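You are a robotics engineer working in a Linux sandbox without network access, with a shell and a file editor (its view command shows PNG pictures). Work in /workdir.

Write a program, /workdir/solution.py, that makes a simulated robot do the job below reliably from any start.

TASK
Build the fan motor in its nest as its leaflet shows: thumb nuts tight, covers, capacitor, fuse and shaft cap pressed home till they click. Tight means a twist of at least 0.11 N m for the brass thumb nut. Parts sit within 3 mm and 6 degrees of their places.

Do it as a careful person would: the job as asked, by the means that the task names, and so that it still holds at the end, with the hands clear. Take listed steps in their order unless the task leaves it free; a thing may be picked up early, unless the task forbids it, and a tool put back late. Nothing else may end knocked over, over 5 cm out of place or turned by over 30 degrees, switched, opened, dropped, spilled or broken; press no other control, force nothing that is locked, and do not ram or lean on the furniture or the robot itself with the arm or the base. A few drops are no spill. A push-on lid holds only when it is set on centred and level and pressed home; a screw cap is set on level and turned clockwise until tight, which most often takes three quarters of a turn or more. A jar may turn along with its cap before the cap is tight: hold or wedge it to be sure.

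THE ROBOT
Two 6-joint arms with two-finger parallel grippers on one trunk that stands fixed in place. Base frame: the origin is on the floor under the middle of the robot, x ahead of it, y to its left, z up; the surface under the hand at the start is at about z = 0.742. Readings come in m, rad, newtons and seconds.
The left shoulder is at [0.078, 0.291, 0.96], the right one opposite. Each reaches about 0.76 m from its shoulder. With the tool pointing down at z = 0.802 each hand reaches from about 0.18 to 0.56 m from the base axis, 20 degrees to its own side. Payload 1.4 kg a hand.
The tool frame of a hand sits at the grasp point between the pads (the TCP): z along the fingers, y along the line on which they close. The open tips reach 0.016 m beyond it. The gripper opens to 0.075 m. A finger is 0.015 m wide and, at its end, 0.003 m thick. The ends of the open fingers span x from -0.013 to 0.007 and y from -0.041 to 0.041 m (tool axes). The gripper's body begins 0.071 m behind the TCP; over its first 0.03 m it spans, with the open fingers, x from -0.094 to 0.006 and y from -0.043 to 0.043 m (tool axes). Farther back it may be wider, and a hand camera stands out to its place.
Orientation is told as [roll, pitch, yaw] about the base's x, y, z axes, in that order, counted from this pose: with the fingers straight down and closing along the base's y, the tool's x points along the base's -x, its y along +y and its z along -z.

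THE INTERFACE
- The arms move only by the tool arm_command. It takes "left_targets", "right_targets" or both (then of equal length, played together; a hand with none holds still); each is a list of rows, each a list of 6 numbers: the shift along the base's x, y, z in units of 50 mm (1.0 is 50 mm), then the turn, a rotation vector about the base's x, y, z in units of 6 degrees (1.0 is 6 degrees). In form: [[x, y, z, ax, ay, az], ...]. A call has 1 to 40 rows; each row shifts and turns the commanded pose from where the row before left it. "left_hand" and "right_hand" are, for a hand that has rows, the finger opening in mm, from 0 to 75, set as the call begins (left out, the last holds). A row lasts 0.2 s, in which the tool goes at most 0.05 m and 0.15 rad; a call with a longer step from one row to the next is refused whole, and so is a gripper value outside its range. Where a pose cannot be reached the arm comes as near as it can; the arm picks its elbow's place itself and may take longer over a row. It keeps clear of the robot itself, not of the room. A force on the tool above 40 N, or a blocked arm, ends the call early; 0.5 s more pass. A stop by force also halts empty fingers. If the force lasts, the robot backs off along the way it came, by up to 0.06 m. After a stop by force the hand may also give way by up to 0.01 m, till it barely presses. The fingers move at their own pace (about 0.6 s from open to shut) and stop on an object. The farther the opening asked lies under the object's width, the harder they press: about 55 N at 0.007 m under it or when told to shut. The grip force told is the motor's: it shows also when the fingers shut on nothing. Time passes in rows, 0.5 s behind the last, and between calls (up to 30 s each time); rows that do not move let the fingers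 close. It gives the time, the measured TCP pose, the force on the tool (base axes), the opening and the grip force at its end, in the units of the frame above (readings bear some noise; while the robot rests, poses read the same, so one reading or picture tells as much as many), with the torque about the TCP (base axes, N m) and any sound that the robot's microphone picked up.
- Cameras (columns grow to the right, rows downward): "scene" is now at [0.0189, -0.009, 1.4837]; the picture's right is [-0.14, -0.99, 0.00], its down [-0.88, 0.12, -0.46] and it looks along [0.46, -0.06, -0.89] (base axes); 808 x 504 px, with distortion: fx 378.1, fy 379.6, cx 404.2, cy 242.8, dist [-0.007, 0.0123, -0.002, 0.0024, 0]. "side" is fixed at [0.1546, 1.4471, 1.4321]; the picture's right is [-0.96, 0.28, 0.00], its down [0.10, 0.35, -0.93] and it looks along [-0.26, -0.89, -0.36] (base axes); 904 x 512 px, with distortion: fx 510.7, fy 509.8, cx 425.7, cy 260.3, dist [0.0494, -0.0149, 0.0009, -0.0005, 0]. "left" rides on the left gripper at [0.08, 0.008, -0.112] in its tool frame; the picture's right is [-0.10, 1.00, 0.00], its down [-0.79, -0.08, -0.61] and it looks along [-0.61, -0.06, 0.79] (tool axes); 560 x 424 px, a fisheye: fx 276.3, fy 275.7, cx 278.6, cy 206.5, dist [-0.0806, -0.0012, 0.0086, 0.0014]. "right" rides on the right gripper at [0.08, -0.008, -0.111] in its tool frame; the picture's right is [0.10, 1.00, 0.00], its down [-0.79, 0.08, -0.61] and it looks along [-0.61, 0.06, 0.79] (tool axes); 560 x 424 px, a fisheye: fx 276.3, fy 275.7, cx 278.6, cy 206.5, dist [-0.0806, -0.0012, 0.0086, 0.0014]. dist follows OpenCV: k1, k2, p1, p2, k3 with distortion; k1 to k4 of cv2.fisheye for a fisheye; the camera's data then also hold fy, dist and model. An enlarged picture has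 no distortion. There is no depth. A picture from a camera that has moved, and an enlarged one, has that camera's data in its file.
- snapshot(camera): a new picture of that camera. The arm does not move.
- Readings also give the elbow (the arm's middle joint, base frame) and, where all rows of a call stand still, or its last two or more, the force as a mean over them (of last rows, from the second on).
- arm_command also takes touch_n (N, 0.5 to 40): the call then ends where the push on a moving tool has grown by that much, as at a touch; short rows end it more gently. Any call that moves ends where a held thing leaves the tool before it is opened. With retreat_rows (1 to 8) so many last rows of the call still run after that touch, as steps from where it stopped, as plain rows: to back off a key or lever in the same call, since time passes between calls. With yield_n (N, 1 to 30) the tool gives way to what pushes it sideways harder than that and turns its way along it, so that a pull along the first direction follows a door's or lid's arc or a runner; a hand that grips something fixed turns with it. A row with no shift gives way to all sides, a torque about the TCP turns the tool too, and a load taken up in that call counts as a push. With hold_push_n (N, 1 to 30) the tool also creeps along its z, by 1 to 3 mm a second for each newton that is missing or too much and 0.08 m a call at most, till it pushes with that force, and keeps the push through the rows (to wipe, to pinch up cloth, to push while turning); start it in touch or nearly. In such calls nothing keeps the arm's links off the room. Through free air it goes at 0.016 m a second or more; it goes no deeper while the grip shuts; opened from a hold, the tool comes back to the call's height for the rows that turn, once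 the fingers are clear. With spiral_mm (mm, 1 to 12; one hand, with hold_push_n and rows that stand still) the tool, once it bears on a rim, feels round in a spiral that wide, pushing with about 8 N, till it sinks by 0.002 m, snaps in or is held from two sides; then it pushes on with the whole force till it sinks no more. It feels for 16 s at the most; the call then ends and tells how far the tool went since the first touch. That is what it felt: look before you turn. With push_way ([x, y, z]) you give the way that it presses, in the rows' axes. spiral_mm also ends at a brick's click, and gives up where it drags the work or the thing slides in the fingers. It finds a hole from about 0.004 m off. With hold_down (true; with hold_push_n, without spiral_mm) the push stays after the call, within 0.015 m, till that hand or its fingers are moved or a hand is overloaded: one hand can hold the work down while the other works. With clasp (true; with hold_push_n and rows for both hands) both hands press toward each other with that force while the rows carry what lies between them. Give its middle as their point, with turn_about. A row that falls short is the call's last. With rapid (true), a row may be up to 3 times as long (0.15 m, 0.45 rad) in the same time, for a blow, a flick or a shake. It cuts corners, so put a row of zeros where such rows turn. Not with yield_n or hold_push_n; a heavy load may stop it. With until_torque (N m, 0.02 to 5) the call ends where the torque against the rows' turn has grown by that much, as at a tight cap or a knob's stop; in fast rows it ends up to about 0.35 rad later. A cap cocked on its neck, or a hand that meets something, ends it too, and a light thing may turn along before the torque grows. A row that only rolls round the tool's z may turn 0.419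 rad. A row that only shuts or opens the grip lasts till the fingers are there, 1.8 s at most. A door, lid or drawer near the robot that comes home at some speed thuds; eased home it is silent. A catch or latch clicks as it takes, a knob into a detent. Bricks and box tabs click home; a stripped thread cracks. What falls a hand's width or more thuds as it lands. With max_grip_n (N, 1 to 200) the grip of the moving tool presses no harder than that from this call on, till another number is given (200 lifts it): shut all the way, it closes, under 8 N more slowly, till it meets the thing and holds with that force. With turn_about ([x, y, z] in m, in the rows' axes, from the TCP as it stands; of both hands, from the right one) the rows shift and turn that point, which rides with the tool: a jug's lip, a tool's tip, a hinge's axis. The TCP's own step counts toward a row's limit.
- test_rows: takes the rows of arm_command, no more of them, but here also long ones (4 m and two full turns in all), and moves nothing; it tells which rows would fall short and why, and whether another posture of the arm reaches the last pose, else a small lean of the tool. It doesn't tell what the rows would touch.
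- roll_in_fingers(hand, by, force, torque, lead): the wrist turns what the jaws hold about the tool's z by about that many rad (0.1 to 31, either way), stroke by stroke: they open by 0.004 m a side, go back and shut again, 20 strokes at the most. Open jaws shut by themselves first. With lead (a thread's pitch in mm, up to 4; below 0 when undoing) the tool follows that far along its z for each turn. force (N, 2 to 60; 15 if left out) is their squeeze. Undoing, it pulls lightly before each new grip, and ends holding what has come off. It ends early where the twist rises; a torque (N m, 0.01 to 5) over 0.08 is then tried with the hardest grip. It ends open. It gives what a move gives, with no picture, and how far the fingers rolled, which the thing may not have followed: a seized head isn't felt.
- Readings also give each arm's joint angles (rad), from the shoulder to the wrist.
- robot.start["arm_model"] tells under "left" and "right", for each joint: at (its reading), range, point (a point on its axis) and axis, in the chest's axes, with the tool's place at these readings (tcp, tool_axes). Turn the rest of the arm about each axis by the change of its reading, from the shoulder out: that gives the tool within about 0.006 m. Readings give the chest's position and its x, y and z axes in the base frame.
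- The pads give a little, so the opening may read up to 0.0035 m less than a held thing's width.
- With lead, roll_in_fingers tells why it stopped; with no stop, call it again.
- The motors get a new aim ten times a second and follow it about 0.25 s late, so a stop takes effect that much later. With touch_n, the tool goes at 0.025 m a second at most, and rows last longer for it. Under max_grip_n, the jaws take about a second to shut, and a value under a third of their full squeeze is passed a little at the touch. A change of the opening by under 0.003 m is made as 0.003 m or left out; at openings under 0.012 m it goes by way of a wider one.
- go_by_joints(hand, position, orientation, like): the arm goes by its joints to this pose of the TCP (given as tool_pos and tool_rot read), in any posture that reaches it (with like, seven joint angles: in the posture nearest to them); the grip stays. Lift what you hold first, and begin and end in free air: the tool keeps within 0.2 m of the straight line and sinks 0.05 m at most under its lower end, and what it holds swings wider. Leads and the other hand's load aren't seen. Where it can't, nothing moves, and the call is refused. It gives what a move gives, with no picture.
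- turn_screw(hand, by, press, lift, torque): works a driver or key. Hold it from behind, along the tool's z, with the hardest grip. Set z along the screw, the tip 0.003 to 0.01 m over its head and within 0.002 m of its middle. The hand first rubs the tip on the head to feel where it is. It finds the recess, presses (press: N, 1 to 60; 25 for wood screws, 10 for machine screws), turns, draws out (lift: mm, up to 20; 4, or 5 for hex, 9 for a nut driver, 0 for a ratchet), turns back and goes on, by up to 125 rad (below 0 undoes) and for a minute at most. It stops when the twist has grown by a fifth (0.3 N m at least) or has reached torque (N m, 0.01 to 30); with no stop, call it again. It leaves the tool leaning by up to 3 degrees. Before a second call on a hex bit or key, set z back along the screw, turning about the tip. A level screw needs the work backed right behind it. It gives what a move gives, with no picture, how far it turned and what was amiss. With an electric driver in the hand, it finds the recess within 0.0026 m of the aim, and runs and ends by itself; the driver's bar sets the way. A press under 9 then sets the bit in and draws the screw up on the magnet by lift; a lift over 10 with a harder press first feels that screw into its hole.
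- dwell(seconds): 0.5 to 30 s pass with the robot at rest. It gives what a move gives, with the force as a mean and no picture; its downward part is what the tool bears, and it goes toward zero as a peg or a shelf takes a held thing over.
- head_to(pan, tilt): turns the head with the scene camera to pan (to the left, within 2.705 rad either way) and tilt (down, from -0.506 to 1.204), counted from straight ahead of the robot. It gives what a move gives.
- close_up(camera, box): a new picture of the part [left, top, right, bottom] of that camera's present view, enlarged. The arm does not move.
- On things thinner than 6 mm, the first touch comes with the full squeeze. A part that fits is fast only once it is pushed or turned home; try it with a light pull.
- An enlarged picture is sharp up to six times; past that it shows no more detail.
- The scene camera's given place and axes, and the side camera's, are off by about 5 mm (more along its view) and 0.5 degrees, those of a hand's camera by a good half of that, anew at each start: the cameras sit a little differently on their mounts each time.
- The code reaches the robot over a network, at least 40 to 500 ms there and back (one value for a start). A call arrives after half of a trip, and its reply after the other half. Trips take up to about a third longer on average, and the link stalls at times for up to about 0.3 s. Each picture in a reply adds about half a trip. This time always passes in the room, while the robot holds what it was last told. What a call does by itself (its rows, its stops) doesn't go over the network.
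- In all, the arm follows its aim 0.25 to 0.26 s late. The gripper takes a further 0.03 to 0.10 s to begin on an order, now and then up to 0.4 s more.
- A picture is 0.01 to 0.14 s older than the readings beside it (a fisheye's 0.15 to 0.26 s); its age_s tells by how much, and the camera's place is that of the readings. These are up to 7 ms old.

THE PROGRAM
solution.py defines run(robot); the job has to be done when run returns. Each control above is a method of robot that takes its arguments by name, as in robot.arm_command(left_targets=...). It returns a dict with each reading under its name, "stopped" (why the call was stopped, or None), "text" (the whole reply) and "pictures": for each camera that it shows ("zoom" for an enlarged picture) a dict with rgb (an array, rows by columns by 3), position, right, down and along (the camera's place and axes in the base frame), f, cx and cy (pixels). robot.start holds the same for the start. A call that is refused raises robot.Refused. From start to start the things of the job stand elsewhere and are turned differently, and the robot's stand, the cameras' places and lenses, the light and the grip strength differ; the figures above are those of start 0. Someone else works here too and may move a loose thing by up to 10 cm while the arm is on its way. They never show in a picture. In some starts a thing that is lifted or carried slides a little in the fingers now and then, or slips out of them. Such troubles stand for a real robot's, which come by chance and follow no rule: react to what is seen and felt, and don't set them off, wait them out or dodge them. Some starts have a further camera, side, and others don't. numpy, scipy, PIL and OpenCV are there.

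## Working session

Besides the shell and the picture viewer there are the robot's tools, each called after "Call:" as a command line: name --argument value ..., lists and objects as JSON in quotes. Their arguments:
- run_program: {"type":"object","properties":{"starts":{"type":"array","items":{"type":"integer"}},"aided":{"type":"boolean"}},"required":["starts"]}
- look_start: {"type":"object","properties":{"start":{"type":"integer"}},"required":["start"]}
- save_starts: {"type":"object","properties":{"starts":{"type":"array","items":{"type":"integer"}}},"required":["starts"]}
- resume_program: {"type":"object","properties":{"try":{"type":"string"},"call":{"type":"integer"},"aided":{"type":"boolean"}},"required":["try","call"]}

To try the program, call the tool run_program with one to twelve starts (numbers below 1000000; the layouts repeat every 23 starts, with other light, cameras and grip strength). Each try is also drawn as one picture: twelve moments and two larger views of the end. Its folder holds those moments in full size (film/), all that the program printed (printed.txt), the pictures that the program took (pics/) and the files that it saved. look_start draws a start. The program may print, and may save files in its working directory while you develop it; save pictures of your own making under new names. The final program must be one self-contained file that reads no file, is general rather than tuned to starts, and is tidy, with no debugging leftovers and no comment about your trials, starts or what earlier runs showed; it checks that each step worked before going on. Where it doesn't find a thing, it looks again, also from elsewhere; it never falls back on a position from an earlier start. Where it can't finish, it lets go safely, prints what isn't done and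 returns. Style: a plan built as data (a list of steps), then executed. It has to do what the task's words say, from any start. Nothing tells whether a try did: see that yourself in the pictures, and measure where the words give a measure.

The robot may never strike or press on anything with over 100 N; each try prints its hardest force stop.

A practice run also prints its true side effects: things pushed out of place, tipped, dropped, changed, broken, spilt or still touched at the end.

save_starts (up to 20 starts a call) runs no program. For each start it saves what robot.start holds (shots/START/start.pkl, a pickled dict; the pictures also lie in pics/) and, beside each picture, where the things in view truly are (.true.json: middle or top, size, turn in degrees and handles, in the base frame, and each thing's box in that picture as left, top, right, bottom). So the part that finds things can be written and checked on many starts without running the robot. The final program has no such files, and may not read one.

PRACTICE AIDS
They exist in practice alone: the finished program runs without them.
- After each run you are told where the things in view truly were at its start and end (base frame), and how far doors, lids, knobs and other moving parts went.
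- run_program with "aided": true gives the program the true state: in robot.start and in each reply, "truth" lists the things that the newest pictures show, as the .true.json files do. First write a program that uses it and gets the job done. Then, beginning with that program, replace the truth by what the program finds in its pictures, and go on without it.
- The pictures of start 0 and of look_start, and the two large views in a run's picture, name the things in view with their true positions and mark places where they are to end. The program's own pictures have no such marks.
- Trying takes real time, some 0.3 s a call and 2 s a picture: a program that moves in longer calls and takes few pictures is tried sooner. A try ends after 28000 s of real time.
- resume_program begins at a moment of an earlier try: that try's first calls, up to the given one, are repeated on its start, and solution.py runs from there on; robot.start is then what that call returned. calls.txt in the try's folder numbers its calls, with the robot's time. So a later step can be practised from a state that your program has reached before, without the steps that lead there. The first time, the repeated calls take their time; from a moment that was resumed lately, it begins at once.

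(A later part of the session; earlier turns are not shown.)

```bash
cd /workdir; ls; wc -l src/*.py; ls dev
```

```text
dev
pics
runs
shots
solution.py
src
start0
survey.py
survey2.py
   111 src/00_head.py
   154 src/10_solids.py
   173 src/20_models.py
   232 src/30_vision.py
   190 src/35_survey.py
    57 src/40_belief.py
   112 src/45_arm.py
   157 src/50_hand.py
   266 src/55_bench.py
   311 src/60_planner.py
    92 src/65_travel.py
   162 src/70_skills.py
   162 src/72_fitting.py
    81 src/75_screw.py
   186 src/90_plan.py
  2446 total
__pycache__
a1.py
a2.py
a3.py
b1.py
build.py
c1.py
c2.py
c3.py
c4.py
calib.py
cap0.py
core.py
desc_an.py
e.sh
e1.py
e2.pkl
e2.py
e3.py
e4.py
e5.py
ed.py
enters.py
f1.py
f2.py
g1.py
harness.py
kin0.py
l.sh
ld.py
m1.py
m2.py
m3.py
m4.py
m5.py
mk0.py
mk1.py
mk2.py
mock0.py
nest.pkl
ortho.py
p1.py
p10.py
p11.py
p12.py
p13.py
p2.py
p3.py
p3.sh
p4.py
p5.py
p5.sh
p6.py
p7.py
p8.py
p9.py
q1.py
reach.py
s.sh
util.py
v.py
v2.py
x0.py
x_desc.py
xc.py
```

```bash
cd /workdir; cat src/00_head.py src/45_arm.py src/50_hand.py
```

```text
"""Builds the fan motor in its nest, step by step as the leaflet shows.

Every thing is a small set of solids whose edges are fitted to enlarged pictures. The head camera
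maps the table, the hand cameras guide each grasp and each fit, and every fit also corrects a model
of the arm's own errors. Parts are set by position, pressed by force, and checked by eye.
"""
import contextlib
import functools
import itertools
from dataclasses import dataclass

import cv2
import numpy as np
from scipy.spatial import ConvexHull, cKDTree
from scipy.spatial.transform import Rotation

MM = 1e-3
DEG = np.pi / 180
UP = np.array([0.0, 0.0, 1.0])
DOWN = np.diag([-1.0, 1, -1])
TABLE_Z = 0.742


class Trouble(Exception):
    """A step did not work out."""


@contextlib.contextmanager
def tolerated():
    """Reports a trouble and goes on."""
    try:
        yield
    except Trouble as trouble:
        print("Trouble:", trouble)


# ---------------------------------------------------------------- poses

def unit(v):
    return v / np.maximum(np.linalg.norm(v, axis=-1, keepdims=True), 1e-12)


def pose(place=(0, 0, 0), turn=None):
    out = np.eye(4)
    out[:3, 3] = place
    if turn is not None:
        out[:3, :3] = turn
    return out


def spin(axis, angle):
    """Rotation matrices about a coordinate axis; the angle may be an array."""
    c, s = np.cos(angle), np.sin(angle)
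    i, j = (axis + 1) % 3, (axis + 2) % 3
    out = np.zeros(np.shape(angle) + (3, 3))
    out[..., axis, axis] = 1
    out[..., i, i], out[..., i, j], out[..., j, i], out[..., j, j] = c, -s, s, c
    return out


def turn_of(vector):
    return cv2.Rodrigues(np.asarray(vector, float))[0]


def vector_of(turn):
    return Rotation.from_matrix(turn[..., :3, :3]).as_rotvec()


def inverse(T):
    return np.linalg.inv(T)


def carry(T, points):
    return points @ T[:3, :3].T + T[:3, 3]


def motion(twist, about):
    """The rigid motion that turns by twist[3:] about a point and shifts it by twist[:3]."""
    turn = turn_of(twist[3:])
    return pose(about - turn @ about + twist[:3], turn)


def twist_of(T, about):
    return np.r_[carry(T, about) - about, vector_of(T)]


def moved(T, shift):
    return pose(shift) @ T


def angle_between(a, b):
    return np.arccos(np.clip(unit(a) @ unit(b), -1, 1))


def turn_onto(a, b):
    """The least rotation that takes direction a to direction b."""
    return turn_of(unit(np.cross(a, b)) * angle_between(a, b))


def heading(direction):
    return np.arctan2(direction[1], direction[0])


def wrap(angle, period=2 * np.pi):
    return (angle + period / 2) % period - period / 2


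def spread(shift, turn):
    """A diagonal covariance of a twist from its deviations in mm and degrees."""
    return np.diag(np.r_[np.broadcast_to(shift, 3) * MM, np.broadcast_to(turn, 3) * DEG] ** 2)



# ---------------------------------------------------------------- an arm

class Arm:
    """An arm's joints, from the base to the wrist's roll, and its commands."""

    LINKS = [(2, (0.02, 0, 0)), (1, (0, 0, 0.264)), (1, (0.245, 0, 0.06)), (1, (0.074, 0, 0)),
             (2, (0, 0, 0)), (0, (0.1662, 0, -0.044))]
    TOOL = spin(1, np.pi / 2)
    LOW = np.array([-1.9, -0.7, -1.17, -1.53, -1.53, -2.05])
    HIGH = np.array([1.9, 2.0, 1.47, 1.53, 1.53, 2.05])
    STIFFNESS = np.array([80, 80, 80, 10, 10, 10.0])

    def __init__(self, robot, side):
        self.robot, self.side = robot, side
        self.sign = 1 if side == "left" else -1
        self.base = np.array([0.06, 0.3 * self.sign, 0.9604])
        self.rest = np.array([1.35 * self.sign, -0.03, 0.21, 1.39, 0, 0])
        self.sounds = ""
        self.read(robot.start)
        self.aim, self.sent = self.q, self.reading

    def read(self, reply):
        turn = Rotation.from_euler("xyz", reply[self.side + "_tool_rot"]).as_matrix() @ DOWN
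        self.reading = pose(reply[self.side + "_tool_pos"], turn)
        self.q = self.solve(self.reading)
        self.wrench = np.r_[reply[self.side + "_ft_force"], reply[self.side + "_torque"]]
        self.width, self.squeeze = reply[self.side + "_gripper_width"], reply[self.side + "_grasp_force"]
        self.sounds += "".join(line for line in reply.get("text", "").splitlines() if line.startswith("heard"))
        self.reply = reply

    def chain(self, q):
        """The places and axes of the joints, the TCP's place last, and the tool's pose."""
        turn, places, axes = np.eye(3), [np.broadcast_to(self.base, q.shape[:-1] + (3,))], []
        for k, (axis, link) in enumerate(self.LINKS):
            turn = turn @ spin(axis, q[..., k])
            axes.append(turn[..., axis])
            places.append(places[-1] + turn @ link)
        tool = np.broadcast_to(np.eye(4), q.shape[:-1] + (4, 4)).copy()
        tool[..., :3, :3], tool[..., :3, 3] = turn @ self.TOOL, places[-1]
        return np.stack(places, -2), np.stack(axes, -2), tool

    def tool(self, q):
        return self.chain(q)[2]

    def solve(self, tool, least_bend=0.0):
        """The joints for tool poses; out of reach, the elbow comes out as straight as it may be."""
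        turn = tool[..., :3, :3] @ self.TOOL.T
        wrist = tool[..., :3, 3] - turn @ self.LINKS[5][1] - self.base
        yaw = np.arctan2(wrist[..., 1], wrist[..., 0])
        turn = spin(2, -yaw) @ turn
        pitch = np.arctan2(-turn[..., 2, 0], turn[..., 0, 0])
        out = np.hypot(wrist[..., 0], wrist[..., 1]) - 0.02 - 0.074 * np.cos(pitch)
        up = wrist[..., 2] + 0.074 * np.sin(pitch)
        upper, fore = 0.264, np.hypot(0.245, 0.06)
        bend = np.arccos(np.clip((out ** 2 + up ** 2 - upper ** 2 - fore ** 2) / (2 * upper * fore), -1, 1))
        bend = np.maximum(bend, least_bend)
        shoulder = np.arctan2(out, up) - np.arctan2(fore * np.sin(bend), upper + fore * np.cos(bend))
        elbow = bend - np.arctan2(0.245, 0.06)
        return np.stack([yaw, shoulder, elbow, pitch - shoulder - elbow, np.arcsin(np.clip(turn[..., 1, 0], -1, 1)),
                         np.arctan2(-turn[..., 1, 2], turn[..., 1, 1])], -1)

    def slack(self, q):
        """How far the joints are from their nearest limit."""
        return np.minimum(q - self.LOW, self.HIGH - q).min(-1)

    def jacobian(self, q, point=(0, 0, 0)):
        places, axes, tool = self.chain(q)
        return np.c_[np.cross(axes, carry(tool, np.array(point)) - places[:-1]), axes].T

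    def forcing(self, q, force, point, torque=(0, 0, 0)):
        """What to add to the joints' aim so that a point of the tool pushes with a force."""
        return self.jacobian(q, point).T @ np.r_[force, torque] / self.STIFFNESS

    def rows(self, aims):
        """Rows of arm_command through these joint aims, with more put in where a step is too long."""
        rows = []
        for aim in aims:
            for count in itertools.count(1):
                poses = np.r_[[self.sent], self.tool(np.linspace(self.aim, aim, count + 1)[1:])]
                shifts = np.diff(poses[:, :3, 3], axis=0)
                turns = vector_of(poses[1:, :3, :3] @ poses[:-1, :3, :3].transpose(0, 2, 1))
                if np.linalg.norm(shifts, axis=1).max() < 0.047 and np.linalg.norm(turns, axis=1).max() < 0.145:
                    break
            rows += np.c_[shifts / 0.05, turns / (6 * DEG)].tolist()
            self.aim, self.sent = aim, poses[-1]
        return rows

    def follow(self, path, opening=None, **options):
        """Runs through joint places, a row each at least; returns why it was stopped, if it was."""
        rows = self.rows(np.clip(path, self.LOW - [0, 0.3, 0.1, 0, 0, 0], self.HIGH))
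        if opening is not None:
            options[self.side + "_hand"] = float(np.clip(opening / MM, 0, 75))
        for k in range(0, len(rows), 40):
            try:
                self.read(self.robot.arm_command(**{self.side + "_targets": rows[k:k + 40]}, **options))
            except self.robot.Refused as refusal:
                self.anchor()
                raise Trouble(f"a move was refused: {refusal}") from refusal
            if stopped := self.reply["stopped"]:
                self.anchor()
                return stopped
        return None

    def anchor(self):
        """Makes the present pose the commanded one, which a stop leaves known only roughly."""
        self.aim, self.sent = self.q, self.reading
        with contextlib.suppress(self.robot.Refused):
            self.read(self.robot.go_by_joints(hand=self.side, position=self.reply[self.side + "_tool_pos"],
                                              orientation=self.reply[self.side + "_tool_rot"],
                                              like=self.reply[self.side + "_joint angles"]))


# ---------------------------------------------------------------- a hand: an arm with its errors and its camera

class Hand(Arm):
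    """Moves and looks in the table's true frame, by what is believed of the arm's errors."""

    DRAG = np.array([4, 10, 9.5, 6.5, 6.3, 7]) * 1e-3
    SHAKE = np.array([1.5, 1.5, -1.3, -1.3, 1.1, 1.1, -0.9, -0.9, 0.7, 0.7, -0.5, -0.5, 0, 0, 0])
    PLAY = np.array([2, 2.5, 2.5, 2, 1.2, 1]) * 1e-3
    WANDER = np.array([3, 6, 8, 6, 4, 4]) * 1e-3
    CENTRE = np.array([0.5, 0, TABLE_Z])

    def __init__(self, robot, side, belief):
        super().__init__(robot, side)
        self.belief = belief
        first = robot.start["pictures"][side]
        self.lens = {key: first[key] for key in ("f", "cx", "cy", "dist")}
        self.offsets, self.wander, self.play, self.mount = ((side, n) for n in ("offsets", "wander", "play", "mount"))
        self.errors = ["stand", self.offsets, self.wander, self.play, self.mount]
        belief.set(self.offsets, np.zeros(6), np.diag(np.array([0.025, 0.025, 0.04, 0.06, 0.04, 0.05]) ** 2))
        belief.set(self.wander, np.zeros(6), np.diag(self.WANDER ** 2))
        belief.set(self.play, np.zeros(6), np.diag(self.PLAY ** 2))
        belief.set(self.mount, inverse(self.reading) @ camera_of(first), spread(3, 0.4))
        self.trim, self.burden = np.zeros(6), None
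        self.calibrated = False

    def error(self):
        return self.belief[self.offsets] + self.belief[self.wander] + self.belief[self.play]

    def true(self, q=None):
        """The tool's true pose at these joint readings, or now."""
        return motion(self.belief["stand"], self.CENTRE) @ self.tool((self.q if q is None else q) + self.error())

    def joints(self, tools):
        """The joint readings at which the tool truly has these poses."""
        error = self.error()
        least_bend = np.arctan2(0.245, 0.06) + self.LOW[2] + error[2]
        return self.solve(inverse(motion(self.belief["stand"], self.CENTRE)) @ tools, max(least_bend, 0.1)) - error

    def reaches(self, tools, margin=0.06):
        q = self.joints(tools)
        return (self.slack(q) > margin) & (q[..., 2] + self.error()[2] > self.LOW[2])

    def camera(self):
        return self.true() @ self.belief[self.mount]

    def picture(self, points, margin):
        """An enlarged view of some points and of a margin (m) round them."""
        local = carry(inverse(self.camera()), points)
        angle = np.minimum(np.arctan2(np.linalg.norm(local[:, :2], axis=1), local[:, 2]), 1.2)
        radius = self.lens["f"] * angle * (1 + self.lens["dist"][0] * angle ** 2)
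        pixels = np.array([self.lens["cx"], self.lens["cy"]]) + unit(local[:, :2]) * radius[:, None]
        pixels = np.clip(pixels, (70, 10), (490, 330))
        half = np.ptp(pixels, axis=0).max() / 2 + self.lens["f"] * margin / np.linalg.norm(local, axis=1).min()
        half = np.clip(half, 45, 165)
        middle = np.clip((pixels.min(0) + pixels.max(0)) / 2, half, (560 - half, 424 - half))
        box = np.r_[middle - half, middle + half].tolist()
        return View(self.robot.close_up(camera=self.side, box=box)["pictures"]["zoom"], self.camera(), spread((0, 0, 2), 0.7))

    def carrying(self, q):
        return self.forcing(q, UP * self.burden[0], self.burden[1]) if self.burden else 0

    def bias(self, q):
        """What the aim must differ from the joints for the arm to carry itself and its load."""
        return self.trim + self.carrying(q)

    def drag(self, q):
        """How far each joint trails its aim, by a friction that grows with the weight of the hand and its load."""
        return self.DRAG + 0.07 * np.abs(self.forcing(q, UP * 7, (-0.044, 0, -0.09)) + self.carrying(q))

    def swing(self, q):
        """A change of aim that just takes every joint through its friction."""
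        return (self.drag(q) + 2e-3) * [1, 1, -1, 1, 1, 1]

    def leading(self, path):
        """Aims for a path that run ahead of it by each joint's friction."""
        aims, drag = [], self.drag(self.q)
        lead = self.aim - self.bias(self.q) - self.q
        for before, q in zip([self.q, *path], path):
            lead = np.clip(np.clip(lead, -drag, drag) + 12 * (q - before), -drag, drag)
            aims.append(q + self.bias(q) + lead)
        return aims

    def send(self, aims, opening=None, **options):
        """Runs through joint aims, and lets the belief forget what the move has changed."""
        before, span = self.q, np.ptp(np.r_[[self.q], aims], axis=0)
        stopped = self.follow(aims, opening, **options)
        travel = np.maximum(np.abs(self.q - before), span - 2.6 * self.DRAG)
        for name, size, keep in ((self.play, self.PLAY, np.exp(-travel / 0.008)),
                                 (self.wander, self.WANDER, np.full(6, np.exp(-np.linalg.norm(self.q - before) / 1.5)))):
            self.belief.fade(name, keep, size)
        return stopped

    def move(self, path, opening=None, **options):
        return self.send([q + self.bias(q) for q in path], opening, **options)

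    def line(self, goal, step, start=None):
        """Joint places along a straight way of the tool."""
        start = self.true() if start is None else start
        twist = twist_of(goal @ inverse(start), start[:3, 3])
        count = int(max(np.linalg.norm(twist[:3]) / step, np.linalg.norm(twist[3:]) / 0.1)) + 1
        return self.joints(np.array([motion(twist * (k + 1) / count, start[:3, 3]) @ start for k in range(count)]))

    def settle(self, path, opening=None, shake=SHAKE):
        """Runs a path in free air and ends with fading shakes, which take the joints through their friction."""
        swing = self.swing(path[-1])
        if stopped := self.move([*path, *(path[-1] + np.outer(shake, swing))], opening):
            raise Trouble(stopped)
        miss = path[-1] - self.q
        self.trim += miss * np.clip(np.abs(miss / swing).max() / 2, 0.3, 0.8)

    def glide(self, *tools):
        """Goes slowly and straight from pose to pose."""
        aims = self.leading(np.vstack([self.line(end, 4 * MM, start) for start, end in zip([None, *tools], tools)]))
        return self.send([*aims, aims[-1]])

    def rise(self, height):
        self.glide(moved(self.true(), UP * height))

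    def rub(self, tool, point, force, radius, lead=()):
        """Touches down at a pose and bears on it, shaking and circling ever less, so that a held part feels about."""
        share, swing = np.linspace(0, 1, len(self.SHAKE)), self.swing(self.q)
        circle = spin(2, 16 * share + self.reply["time_s"])[:, :, 0] * radius * np.interp(share, (0, 0.2, 0.85), (0, 1, 0))[:, None]
        path = self.joints(np.array([moved(tool, shift) for shift in circle]))
        self.send([*self.leading(lead), *(q + self.bias(q) + self.forcing(q, -UP * force * min(1, 4 * part), point) + shake * swing
                                          for q, part, shake in zip(path, share, self.SHAKE))])

    def push(self, tool, point, forces):
        """Aims at a pose and pushes a point of the tool straight down on top of that, a row for each force."""
        q = self.joints(tool)
        return self.move([q + self.forcing(q, -UP * force, point) for force in forces])

    def home_in(self, point, place, within):
        """Nudges a point of the tool toward a place, till it is within some mm of it along each axis."""
        for _ in range(3):
            miss = place - carry(self.true(), point)
            if np.linalg.norm(miss / within) < MM or np.linalg.norm(self.wrench[:3]) > 5:
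                break
            self.nudge(point, miss)

    def nudge(self, point, shift):
        """Shifts a point of the tool a little by shoulder and wrist alone, while friction holds the rest."""
        joints = [1, 3, 4]
        rates = self.jacobian(self.q + self.error(), point)[:3, joints]
        step = np.zeros(6)
        step[joints] = np.linalg.solve(rates.T @ rates + 0.015 ** 2 * np.eye(3), rates.T @ shift)
        centre, way = self.q + self.bias(self.q), np.sign(step)
        lead = np.maximum((self.aim - centre) * way, 0.9 * self.drag(self.q))
        aim = np.where(np.abs(step) > 1e-3, centre + way * lead + step, self.aim)
        self.send([(self.aim + aim) / 2, aim])

    def grip(self, opening):
        self.send([self.aim] * 2, opening)

    def clicked(self):
        return "snap" in self.sounds or "click" in self.sounds
```

```bash
cd /workdir; cat src/55_bench.py src/65_travel.py
```

```text
# ---------------------------------------------------------------- the bench: where things are

@dataclass(eq=False)
class Thing:
    name: str
    kind: Kind
    holder: object = None
    lost: bool = True
    built: bool = False
    clicked: bool = False
    hidden: bool = False        # whether only a hand's camera has found it
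    sure: float = 0.0           # how sure it is which end is its top
    strain: object = None       # how the fingers squash it
    fitting: object = None      # how it was set in
    home: object = None         # where it was first taken from


class Bench:
    """The nest, the things round it and the hands. The nest, as first seen, fixes the frame."""

    ON_TABLE = spread((3, 3, 0.3), (0.4, 0.4, 3))
    IN_HAND = spread((1.5, 0.4, 1.5), (1, 3, 1))
    SWINGS = np.radians([0, 6, -6, 12, -12, 20, -20, 30, -30, 42, -42, 55, -55, 70, -70, 90, -90])

    def __init__(self, robot, names):
        self.robot, self.belief = robot, Belief()
        self.belief.set("stand", np.zeros(6), spread((7, 7, 1), (0.1, 0.1, 0.8)))
        self.hands = [Hand(robot, side, self.belief) for side in ("left", "right")]
        self.nest, self.stand = Thing("nest", NEST, built=True), Thing("stand", KINDS["stand"])
        self.things = [self.nest, *(Thing(name, KINDS[name]) for name in names), self.stand]
        self.built = [self.nest]
        self.frame = robot.start["pictures"]["scene"]["rgb"].shape[1::-1]
        self.leaflet = self.clutter = self.free = self.unseen = self.view = None
        self.doubts, self.shunned = [], []

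    def pose(self, thing):
        return thing.holder.true() @ self.belief[thing] if thing.holder else self.belief[thing]

    def put(self, thing, T, cov, holder=None):
        self.belief.set(thing, T, cov)
        thing.holder, thing.lost, thing.strain = holder, False, np.eye(4)

    def present(self, but=()):
        return [thing for thing in self.things if not thing.lost and thing not in but]

    def loose(self, but=()):
        return [thing for thing in self.present([*but, self.stand]) if not thing.built]

    def nearest_loose(self, name):
        return min((thing for thing in self.present() if thing.name == name and not thing.built), default=None,
                   key=lambda thing: np.linalg.norm((self.pose(thing) - self.pose(self.nest))[:3, 3]))

    def reach(self, places):
        """How far places are, over the table, from the nearer arm's base."""
        return np.min([np.linalg.norm((places - hand.base)[..., :2], axis=-1) for hand in self.hands], 0)

    def last_built(self, name):
        return [thing for thing in self.built if thing.name == name][-1]

    def perched(self, thing):
        """Whether a thing is known to sit on the work, where the head camera does not look for it."""
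        return not thing.lost and carry(self.pose(thing), thing.kind.corners)[:, 2].min() > TABLE_Z + 8 * MM

    def bodies(self, things):
        return [(thing.kind.solids, self.pose(thing) @ thing.strain) for thing in things]

    # ------------------------------------------------------------ looking from the head

    def overview(self):
        """The table as the head camera sees it, stitched from four enlarged pictures."""
        boxes = [np.array([u, v, u + 1 / 3, v + 1 / 3]) * (self.frame * 2) for u in (0.17, 0.497) for v in (0.2, 0.525)]
        picture, whites = stitch([self.robot.close_up(camera="scene", box=box.tolist())["pictures"]["zoom"] for box in boxes])
        return Survey(View(picture, camera_of(picture)), whites)

    def survey(self):
        """Finds the nest if it is not known yet, and every loose thing anew."""
        survey = self.overview()
        if self.nest.lost:
            found = survey.find([NEST], [], survey.seen)
            if not found:
                raise Trouble("the nest is not in sight")
            T = found[0].pose
            self.put(self.nest, NEST.resting(T[:3, 3], heading(T[:3, 0]), STANDING), spread(0.01, 0.001))
            self.leaflet = survey.leaflet(found[0].pose)
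        for thing in self.present():
            thing.lost = not (thing.built or thing.holder or thing.hidden or self.perched(thing) or survey.allows(
                thing.kind, self.pose(thing), [*self.bodies(self.present([thing])), *self.fixed()]))
        self.search(survey, doubts=self.doubts)
        self.chart(survey)

    def fixed(self):
        return [([LEAFLET], self.leaflet), ([SHELF], np.eye(4))]

    def search(self, survey, in_front=(), doubts=()):
        """Looks for the lost things on the table round the nest; gives those that were found."""
        area, found = np.linalg.norm(survey.cells - self.pose(self.nest)[:3, 3], axis=-1) < 0.45, []
        area &= survey.blur(survey.table, 0.02) > 0.05
        for thorough in (False, True):
            lost = [thing for thing in self.things if thing.lost]
            known = [*self.bodies(self.present()), *self.fixed(), *in_front]
            for one in survey.find([thing.kind for thing in lost], known, area, doubts, thorough):
                found.append(next(thing for thing in lost if thing.lost and thing.kind is one.kind))
                self.put(found[-1], one.pose, self.ON_TABLE)
                found[-1].sure = 0.3
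        return found

    def chart(self, survey):
        """Notes the free mat, and as clutter whatever else stands on it."""
        view, table = survey.view, survey.table
        known = cv2.dilate(survey.flatten(view.silhouette(self.bodies(self.present()))), np.ones((11, 11))) > 0
        hidden = cv2.dilate(survey.flatten(view.silhouette(self.fixed())), np.ones((11, 11))) > 0
        plain = np.maximum(survey.mat, survey.likeness(survey.flat, WOOD))
        clutter = (survey.blur(plain, 2 * MM) < 0.25) & table & survey.seen & ~known & ~hidden
        clutter &= np.linalg.norm(survey.cells - self.pose(self.nest)[:3, 3], axis=-1) < 0.55
        cells = survey.cells[::3, ::3][clutter[::3, ::3]]
        heights = np.clip(survey.blur(clutter, 12 * MM)[::3, ::3][clutter[::3, ::3]] * 0.1, 0.015, 0.055)
        self.clutter = np.vstack([cells + np.outer(heights * share, UP) for share in (0.5, 1)])
        room = cv2.distanceTransform(np.uint8(table & ~clutter & ~hidden & survey.seen), cv2.DIST_L2, 5) * survey.CELL
        self.unseen = survey.cells[::5, ::5][((known | hidden) & table | clutter)[::5, ::5]]
        even = cv2.erode(np.uint8(survey.bare | known), np.ones((15, 15))) > 0
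        self.free = np.c_[survey.cells[::5, ::5][even[::5, ::5]], room[::5, ::5][even[::5, ::5]]]

    # ------------------------------------------------------------ looking from a hand

    def group(self, thing):
        """The thing; the nest comes with the square parts that are built onto it."""
        return [one for one in self.present() if one.built and one.kind.turns] if thing is self.nest else [thing]

    def in_the_way(self, hand, view, thing):
        """The bodies that could hide a part of the thing."""
        def cone(one):
            ray = carry(self.pose(one), one.kind.middle) - view.eye
            return ray, np.arcsin(min(1, one.kind.radius / np.linalg.norm(ray)))

        ray, width = cone(thing)
        near = [one for one in self.present(self.group(thing)) if angle_between(cone(one)[0], ray) < cone(one)[1] + width]
        return self.bodies(near) + [(gripper(hand.width)[:3], hand.true())]

    def match(self, hand, view, thing):
        """Fits a thing to a hand's picture; also gives how its pose there hangs on the belief, and its spread."""
        view.camera, T = hand.camera(), self.pose(thing)
        about = carry(T, thing.kind.middle)
        rates = self.belief.rates([*hand.errors, thing], lambda: twist_of(
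            view.camera @ inverse(hand.camera()) @ self.pose(thing) @ inverse(T), about))
        prior = rates @ self.belief.cov @ rates.T + spread(0.1, 0.1)
        reach = 3 * np.sqrt(np.linalg.eigvalsh(prior[:3, :3])[-1])
        search = reach if reach * view.f / np.linalg.norm(about - view.eye) > 14 else 0
        return view.fit(self.bodies(self.group(thing)), self.in_the_way(hand, view, thing), about, prior, search), rates, prior

    def study(self, hand, view, thing, need=0.5):
        """Lets the belief learn from a hand's picture of a thing; gives the share of its edges that are there, if enough are."""
        fit, rates, prior = self.match(hand, view, thing)
        if fit.support < need:
            return 0.0
        ray = np.r_[fit.about - view.eye, 0, 0, 0] * 0.08 * MM / thing.kind.bulk.half.max()
        blur = np.eye(6) + fit.gain @ (spread(0.08, 0.1) + np.outer(ray, ray))
        gain = np.linalg.solve(blur, fit.gain)
        mean = twist_of(fit.motion, fit.about)
        mean = prior @ np.linalg.solve(np.eye(6) + gain @ prior, np.linalg.solve(blur, (np.linalg.inv(prior) + fit.gain) @ mean))
        self.belief.absorb(rates, prior, mean, gain)
        return fit.support

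    def look(self, hand, thing, doubt=None, margin=10 * MM):
        """Takes a picture of a thing and studies it; if it does not fit as expected, once more with `doubt` added to its pose."""
        view = self.view = hand.picture(carry(self.pose(thing), thing.kind.corners), margin)
        seen = self.study(hand, view, thing)
        if not seen and doubt is not None:
            self.belief.loosen(thing, doubt)
            seen = self.study(hand, view, thing)
        return seen

    def recognise(self, hand, thing):
        """Looks at a thing on the table; tells whether it rests as was believed, and puts the belief right if not."""
        kind, seen = thing.kind, self.look(hand, thing, self.ON_TABLE * 4, 22 * MM)
        view, T, as_believed = self.view, self.pose(thing), True
        middle = carry(T, kind.bulk.middle)
        if seen < 0.75:
            taken = np.array([carry(self.pose(other), other.kind.bulk.middle) for other in self.present([thing])])
            fits = view.resting_fits(kind, view.project(middle), self.in_the_way(hand, view, thing), kind.attitudes, 22 * MM)
            support, rival = max((fit for fit in fits if np.linalg.norm(carry(fit[1], kind.bulk.middle) - taken, axis=1).min() > 12 * MM),
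                                 key=lambda fit: fit[0], default=(0, T))
            if support > max(seen + 0.08, 0.6) and (not seen or kind.attitude(rival) != kind.attitude(T)):
                self.put(thing, rival, self.ON_TABLE)
                thing.sure, as_believed = 0.0, False
            elif not seen:
                self.doubts.append((kind, middle))
                thing.hidden, thing.lost = False, True
                raise Trouble(f"the {thing.name} is not where it was")
        return self.read_marks(hand, thing) and as_believed

    def read_marks(self, hand, thing):
        """Tells whether the last picture agrees on which end of a thing is its top, and turns it over in the belief if not."""
        if not thing.kind.marks:
            return True
        T = self.pose(thing)
        shown, lead = self.view.right_way_round(thing.kind, T, self.in_the_way(hand, self.view, thing), thing.sure)
        thing.sure = min(lead, 6)
        if shown is not T:
            self.belief.set(thing, self.belief[thing] @ inverse(T) @ shown, self.IN_HAND if thing.holder else self.ON_TABLE)
        return shown is T

    def check_hold(self, hand, thing, points=()):
        """Sees how a thing sits in the fingers, also if it has swung about between them; some points are to be in the picture too."""
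        kind, tool, seen = thing.kind, hand.true(), 0.0
        if hand.width > min(kind.jaws) * MM / 2:
            view = self.view = hand.picture(np.vstack([carry(self.pose(thing), kind.corners), *points]), 10 * MM)
            seen = self.study(hand, view, thing, 0.38)
            if seen < 0.65:
                axes, others, rivals = np.kron(np.eye(2), tool[:3, :3]), self.in_the_way(hand, view, thing), []
                for swing in self.SWINGS[:None if seen < 0.5 else 11]:
                    T = tool @ motion(np.r_[0, 0, 0, 0, swing, 0], PAD) @ self.belief[thing]
                    fit = view.fit([(kind.solids, T @ thing.strain)], others, carry(T, kind.middle),
                                   axes @ spread((4, 0.7, 4), (1, 5, 1)) @ axes.T, 12 * MM)
                    rivals.append((fit.support, inverse(tool) @ fit.motion @ T))
                support, rival = max(rivals, key=lambda one: one[0])
                if support > max(seen + 0.16, 0.6):
                    self.belief.set(thing, rival, self.IN_HAND * 4)
                    seen = self.study(hand, view, thing, 0.38)
        if not seen:
            raise Trouble(f"the {thing.name} is not in the fingers")

    def orient(self, hand):
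        """Finds where the hand truly is, by the nest."""
        if not self.look(hand, self.nest):
            self.belief.loosen(hand.wander, np.diag((2 * hand.WANDER) ** 2))
            if not self.look(hand, self.nest):
                raise Trouble("the hand's camera does not find the nest")

    def aim_camera(self, hand):
        """Finds how the camera sits on the hand, by the open fingers."""
        T = hand.true()
        view = hand.picture(carry(T, np.vstack([wire.corners for wire in OPEN_FINGERS])), 10 * MM)
        rates = self.belief.rates([hand.mount], lambda: twist_of(view.camera @ inverse(hand.camera()), T[:3, 3]))
        prior = rates @ self.belief.cov @ rates.T + spread(0.1, 0.05)
        fit = view.fit([(OPEN_FINGERS, T)], [], T[:3, 3], prior, 10 * MM)
        if fit.support > 0.7:
            self.belief.absorb(rates, prior, twist_of(fit.motion, T[:3, 3]), fit.gain)
        return fit.support > 0.7

    # ------------------------------------------------------------ room

    def cloud(self, thing):
        """Points on a thing, each with the distance that a hand must keep from it."""
        points = carry(self.pose(thing), thing.kind.skin)
        return np.c_[points, np.full(len(points), 0 if thing.built else 2 * MM)]

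    def obstacles(self, but=()):
        """Such points on everything that a hand must keep off."""
        room = (carry(self.leaflet, LEAFLET_FACE), 6 * MM), (SHELF_EDGE, 10 * MM), (self.clutter, 3 * MM)
        return np.vstack([*(self.cloud(thing) for thing in self.present(but) if not thing.holder),
                          *(np.c_[points, np.full(len(points), keep)] for points, keep in room)])


def clearance(solids, T, obstacles, enough=0.03):
    """How far some solids at a pose are from the table and the obstacles, up to `enough`."""
    gap = enough
    for solid in solids:
        corners = carry(T, solid.corners)
        low, high = corners.min(0) - enough - 0.015, corners.max(0) + enough + 0.015
        near = obstacles[obstacles[:, 2] > low[2]]
        near = near[(near[:, 0] > low[0]) & (near[:, 0] < high[0]) & (near[:, 1] > low[1]) & (near[:, 1] < high[1])]
        gaps = solid.distance((near[:, :3] - T[:3, 3]) @ T[:3, :3]) - near[:, 3]
        gap = min(gap, corners[:, 2].min() - TABLE_Z, gaps.min(initial=enough))
    return gap


# ---------------------------------------------------------------- getting about

def route(bench, hand, goal, opening):
    """Joint places from here to the goal's that keep the hand and its load off everything."""
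    solids = gripper(max(opening or 0, hand.width))
    solids += [Hull(carry(bench.belief[thing], thing.kind.corners) / MM) for thing in bench.things if thing.holder is hand]
    obstacles = bench.obstacles()
    ends = [hand.true(), hand.true(goal)]
    room = 0.025 if hand.calibrated else 0.05
    gaps = [clearance(solids, T, obstacles, room) for T in ends]

    def by_way_of(height, back):
        vias = [moved(T, UP * max(height - T[2, 3], 0) + back * unit((hand.base - T[:3, 3]) * [1, 1, 0])) for T in ends]
        knots = [hand.q, *np.clip(hand.joints(np.array(vias)), hand.LOW + 0.05, hand.HIGH - 0.05), goal]
        return np.vstack([np.linspace(a, b, int(np.abs(b - a).max() / 0.01) + 2)[1:] for a, b in zip(knots, knots[1:])])

    def paced(path):
        """The path in steps that are short near its ends, and how far each lies from the ends."""
        tools = hand.true(np.r_[[hand.q], path])
        turns = np.linalg.norm(vector_of(tools[1:, :3, :3] @ tools[:-1, :3, :3].transpose(0, 2, 1)), axis=1)
        way = np.cumsum(np.maximum(np.linalg.norm(np.diff(tools[:, :3, 3], axis=0), axis=1), 0.3 * turns))
        pace = np.clip(0.008 + 0.4 * np.minimum(way, way[-1] - way), 0, 0.037)
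        rows = np.cumsum(np.diff(way, prepend=0) / pace)
        picks = np.searchsorted(rows, np.linspace(0, rows[-1], int(rows[-1]) + 2)[1:]).clip(0, len(path) - 1)
        return path[picks], np.c_[way, way[-1] - way][picks]

    lowest = min(T[2, 3] for T in ends)
    paths = [paced(by_way_of(lowest + rise, back)) for rise in np.arange(0, 0.25, 0.03) for back in (0, 0.04, 0.1)]
    best = np.inf, None
    for path, away in sorted(paths, key=lambda one: len(one[0])):
        harm = 0
        for T, need in zip(hand.true(path), np.minimum((gaps + 0.25 * away).min(1) - 2 * MM, room)):
            harm += max(0, need - clearance(solids, T, obstacles, room)) ** 2
            if harm > best[0]:
                break
        if harm < best[0]:
            best = harm, path
        if harm == 0:
            break
    return best[1]


def free_to_open(bench, hand, tool, opening):
    """Whether the fingers, at a pose, would touch nothing on their way to an opening."""
    swept = [finger for width in np.linspace(hand.width, opening, 5) for finger in gripper(width)[:2]]
    return abs(opening - hand.width) < 2 * MM or clearance(swept, tool, bench.obstacles(), 0.01) > 6 * MM


def travel(bench, hand, tool, opening=None):
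    """Takes the hand through free air to a pose, with the other hand out of the way."""
    if not hand.reaches(tool, -0.03):
        raise Trouble("a place is out of reach")
    for other in bench.hands:
        if other is not hand:
            park(bench, other)
    if opening is not None and not free_to_open(bench, hand, hand.true(), opening):
        path = route(bench, hand, hand.joints(tool), None)
        hand.move(path[:next((k + 2 for k, T in enumerate(hand.true(path)) if free_to_open(bench, hand, T, opening)), None)])
    hand.settle(route(bench, hand, hand.joints(tool), opening), opening)


def park(bench, hand):
    if np.abs(hand.q - hand.rest).max() > 0.1:
        hand.move(route(bench, hand, hand.rest, None))


def vantage(bench, hand, point, distance, swivel, pitch):
    """A free tool pose from which the hand's camera looks at a point, as near as can be to the one described."""
    radial, mount = heading(point - hand.base), hand.belief[hand.mount]
    tries = np.array(list(itertools.product(np.arange(0, 0.2, 0.03), np.arange(-1.2, 1.3, 0.2), np.arange(-0.7, 1.5, 0.1))))
    tries = tries[np.argsort(np.abs(tries - [0, swivel, pitch]) @ [8, 1, 1])]
    turns = spin(2, radial + tries[:, 1]) @ spin(1, -tries[:, 2]) @ DOWN
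    tools = np.tile(np.eye(4), (len(tries), 1, 1))
    tools[:, :3, :3] = turns
    tools[:, :3, 3] = point - turns @ mount[:3, 3] - turns @ mount[:3, 2] * (distance + tries[:, :1])
    obstacles, room = bench.obstacles(), 0.025 if hand.calibrated else 0.055
    for tool in tools[hand.reaches(tools, 0.1)]:
        if clearance(gripper(0.05), tool, obstacles, room) >= room:
            return tool
    raise Trouble("the hand finds no place to look from")


def calibrate(bench, hand):
    """Learns the arm's errors from a few views of the nest."""
    hand.settle([hand.rest], 75 * MM)
    bench.aim_camera(hand)
    for view in ((0.32, 0, 0), (0.27, -0.9, 0.4), (0.27, 0.9, 0.2)):
        travel(bench, hand, vantage(bench, hand, bench.pose(bench.nest)[:3, 3], *view), 50 * MM)
        bench.orient(hand)
        hand.calibrated = True
```

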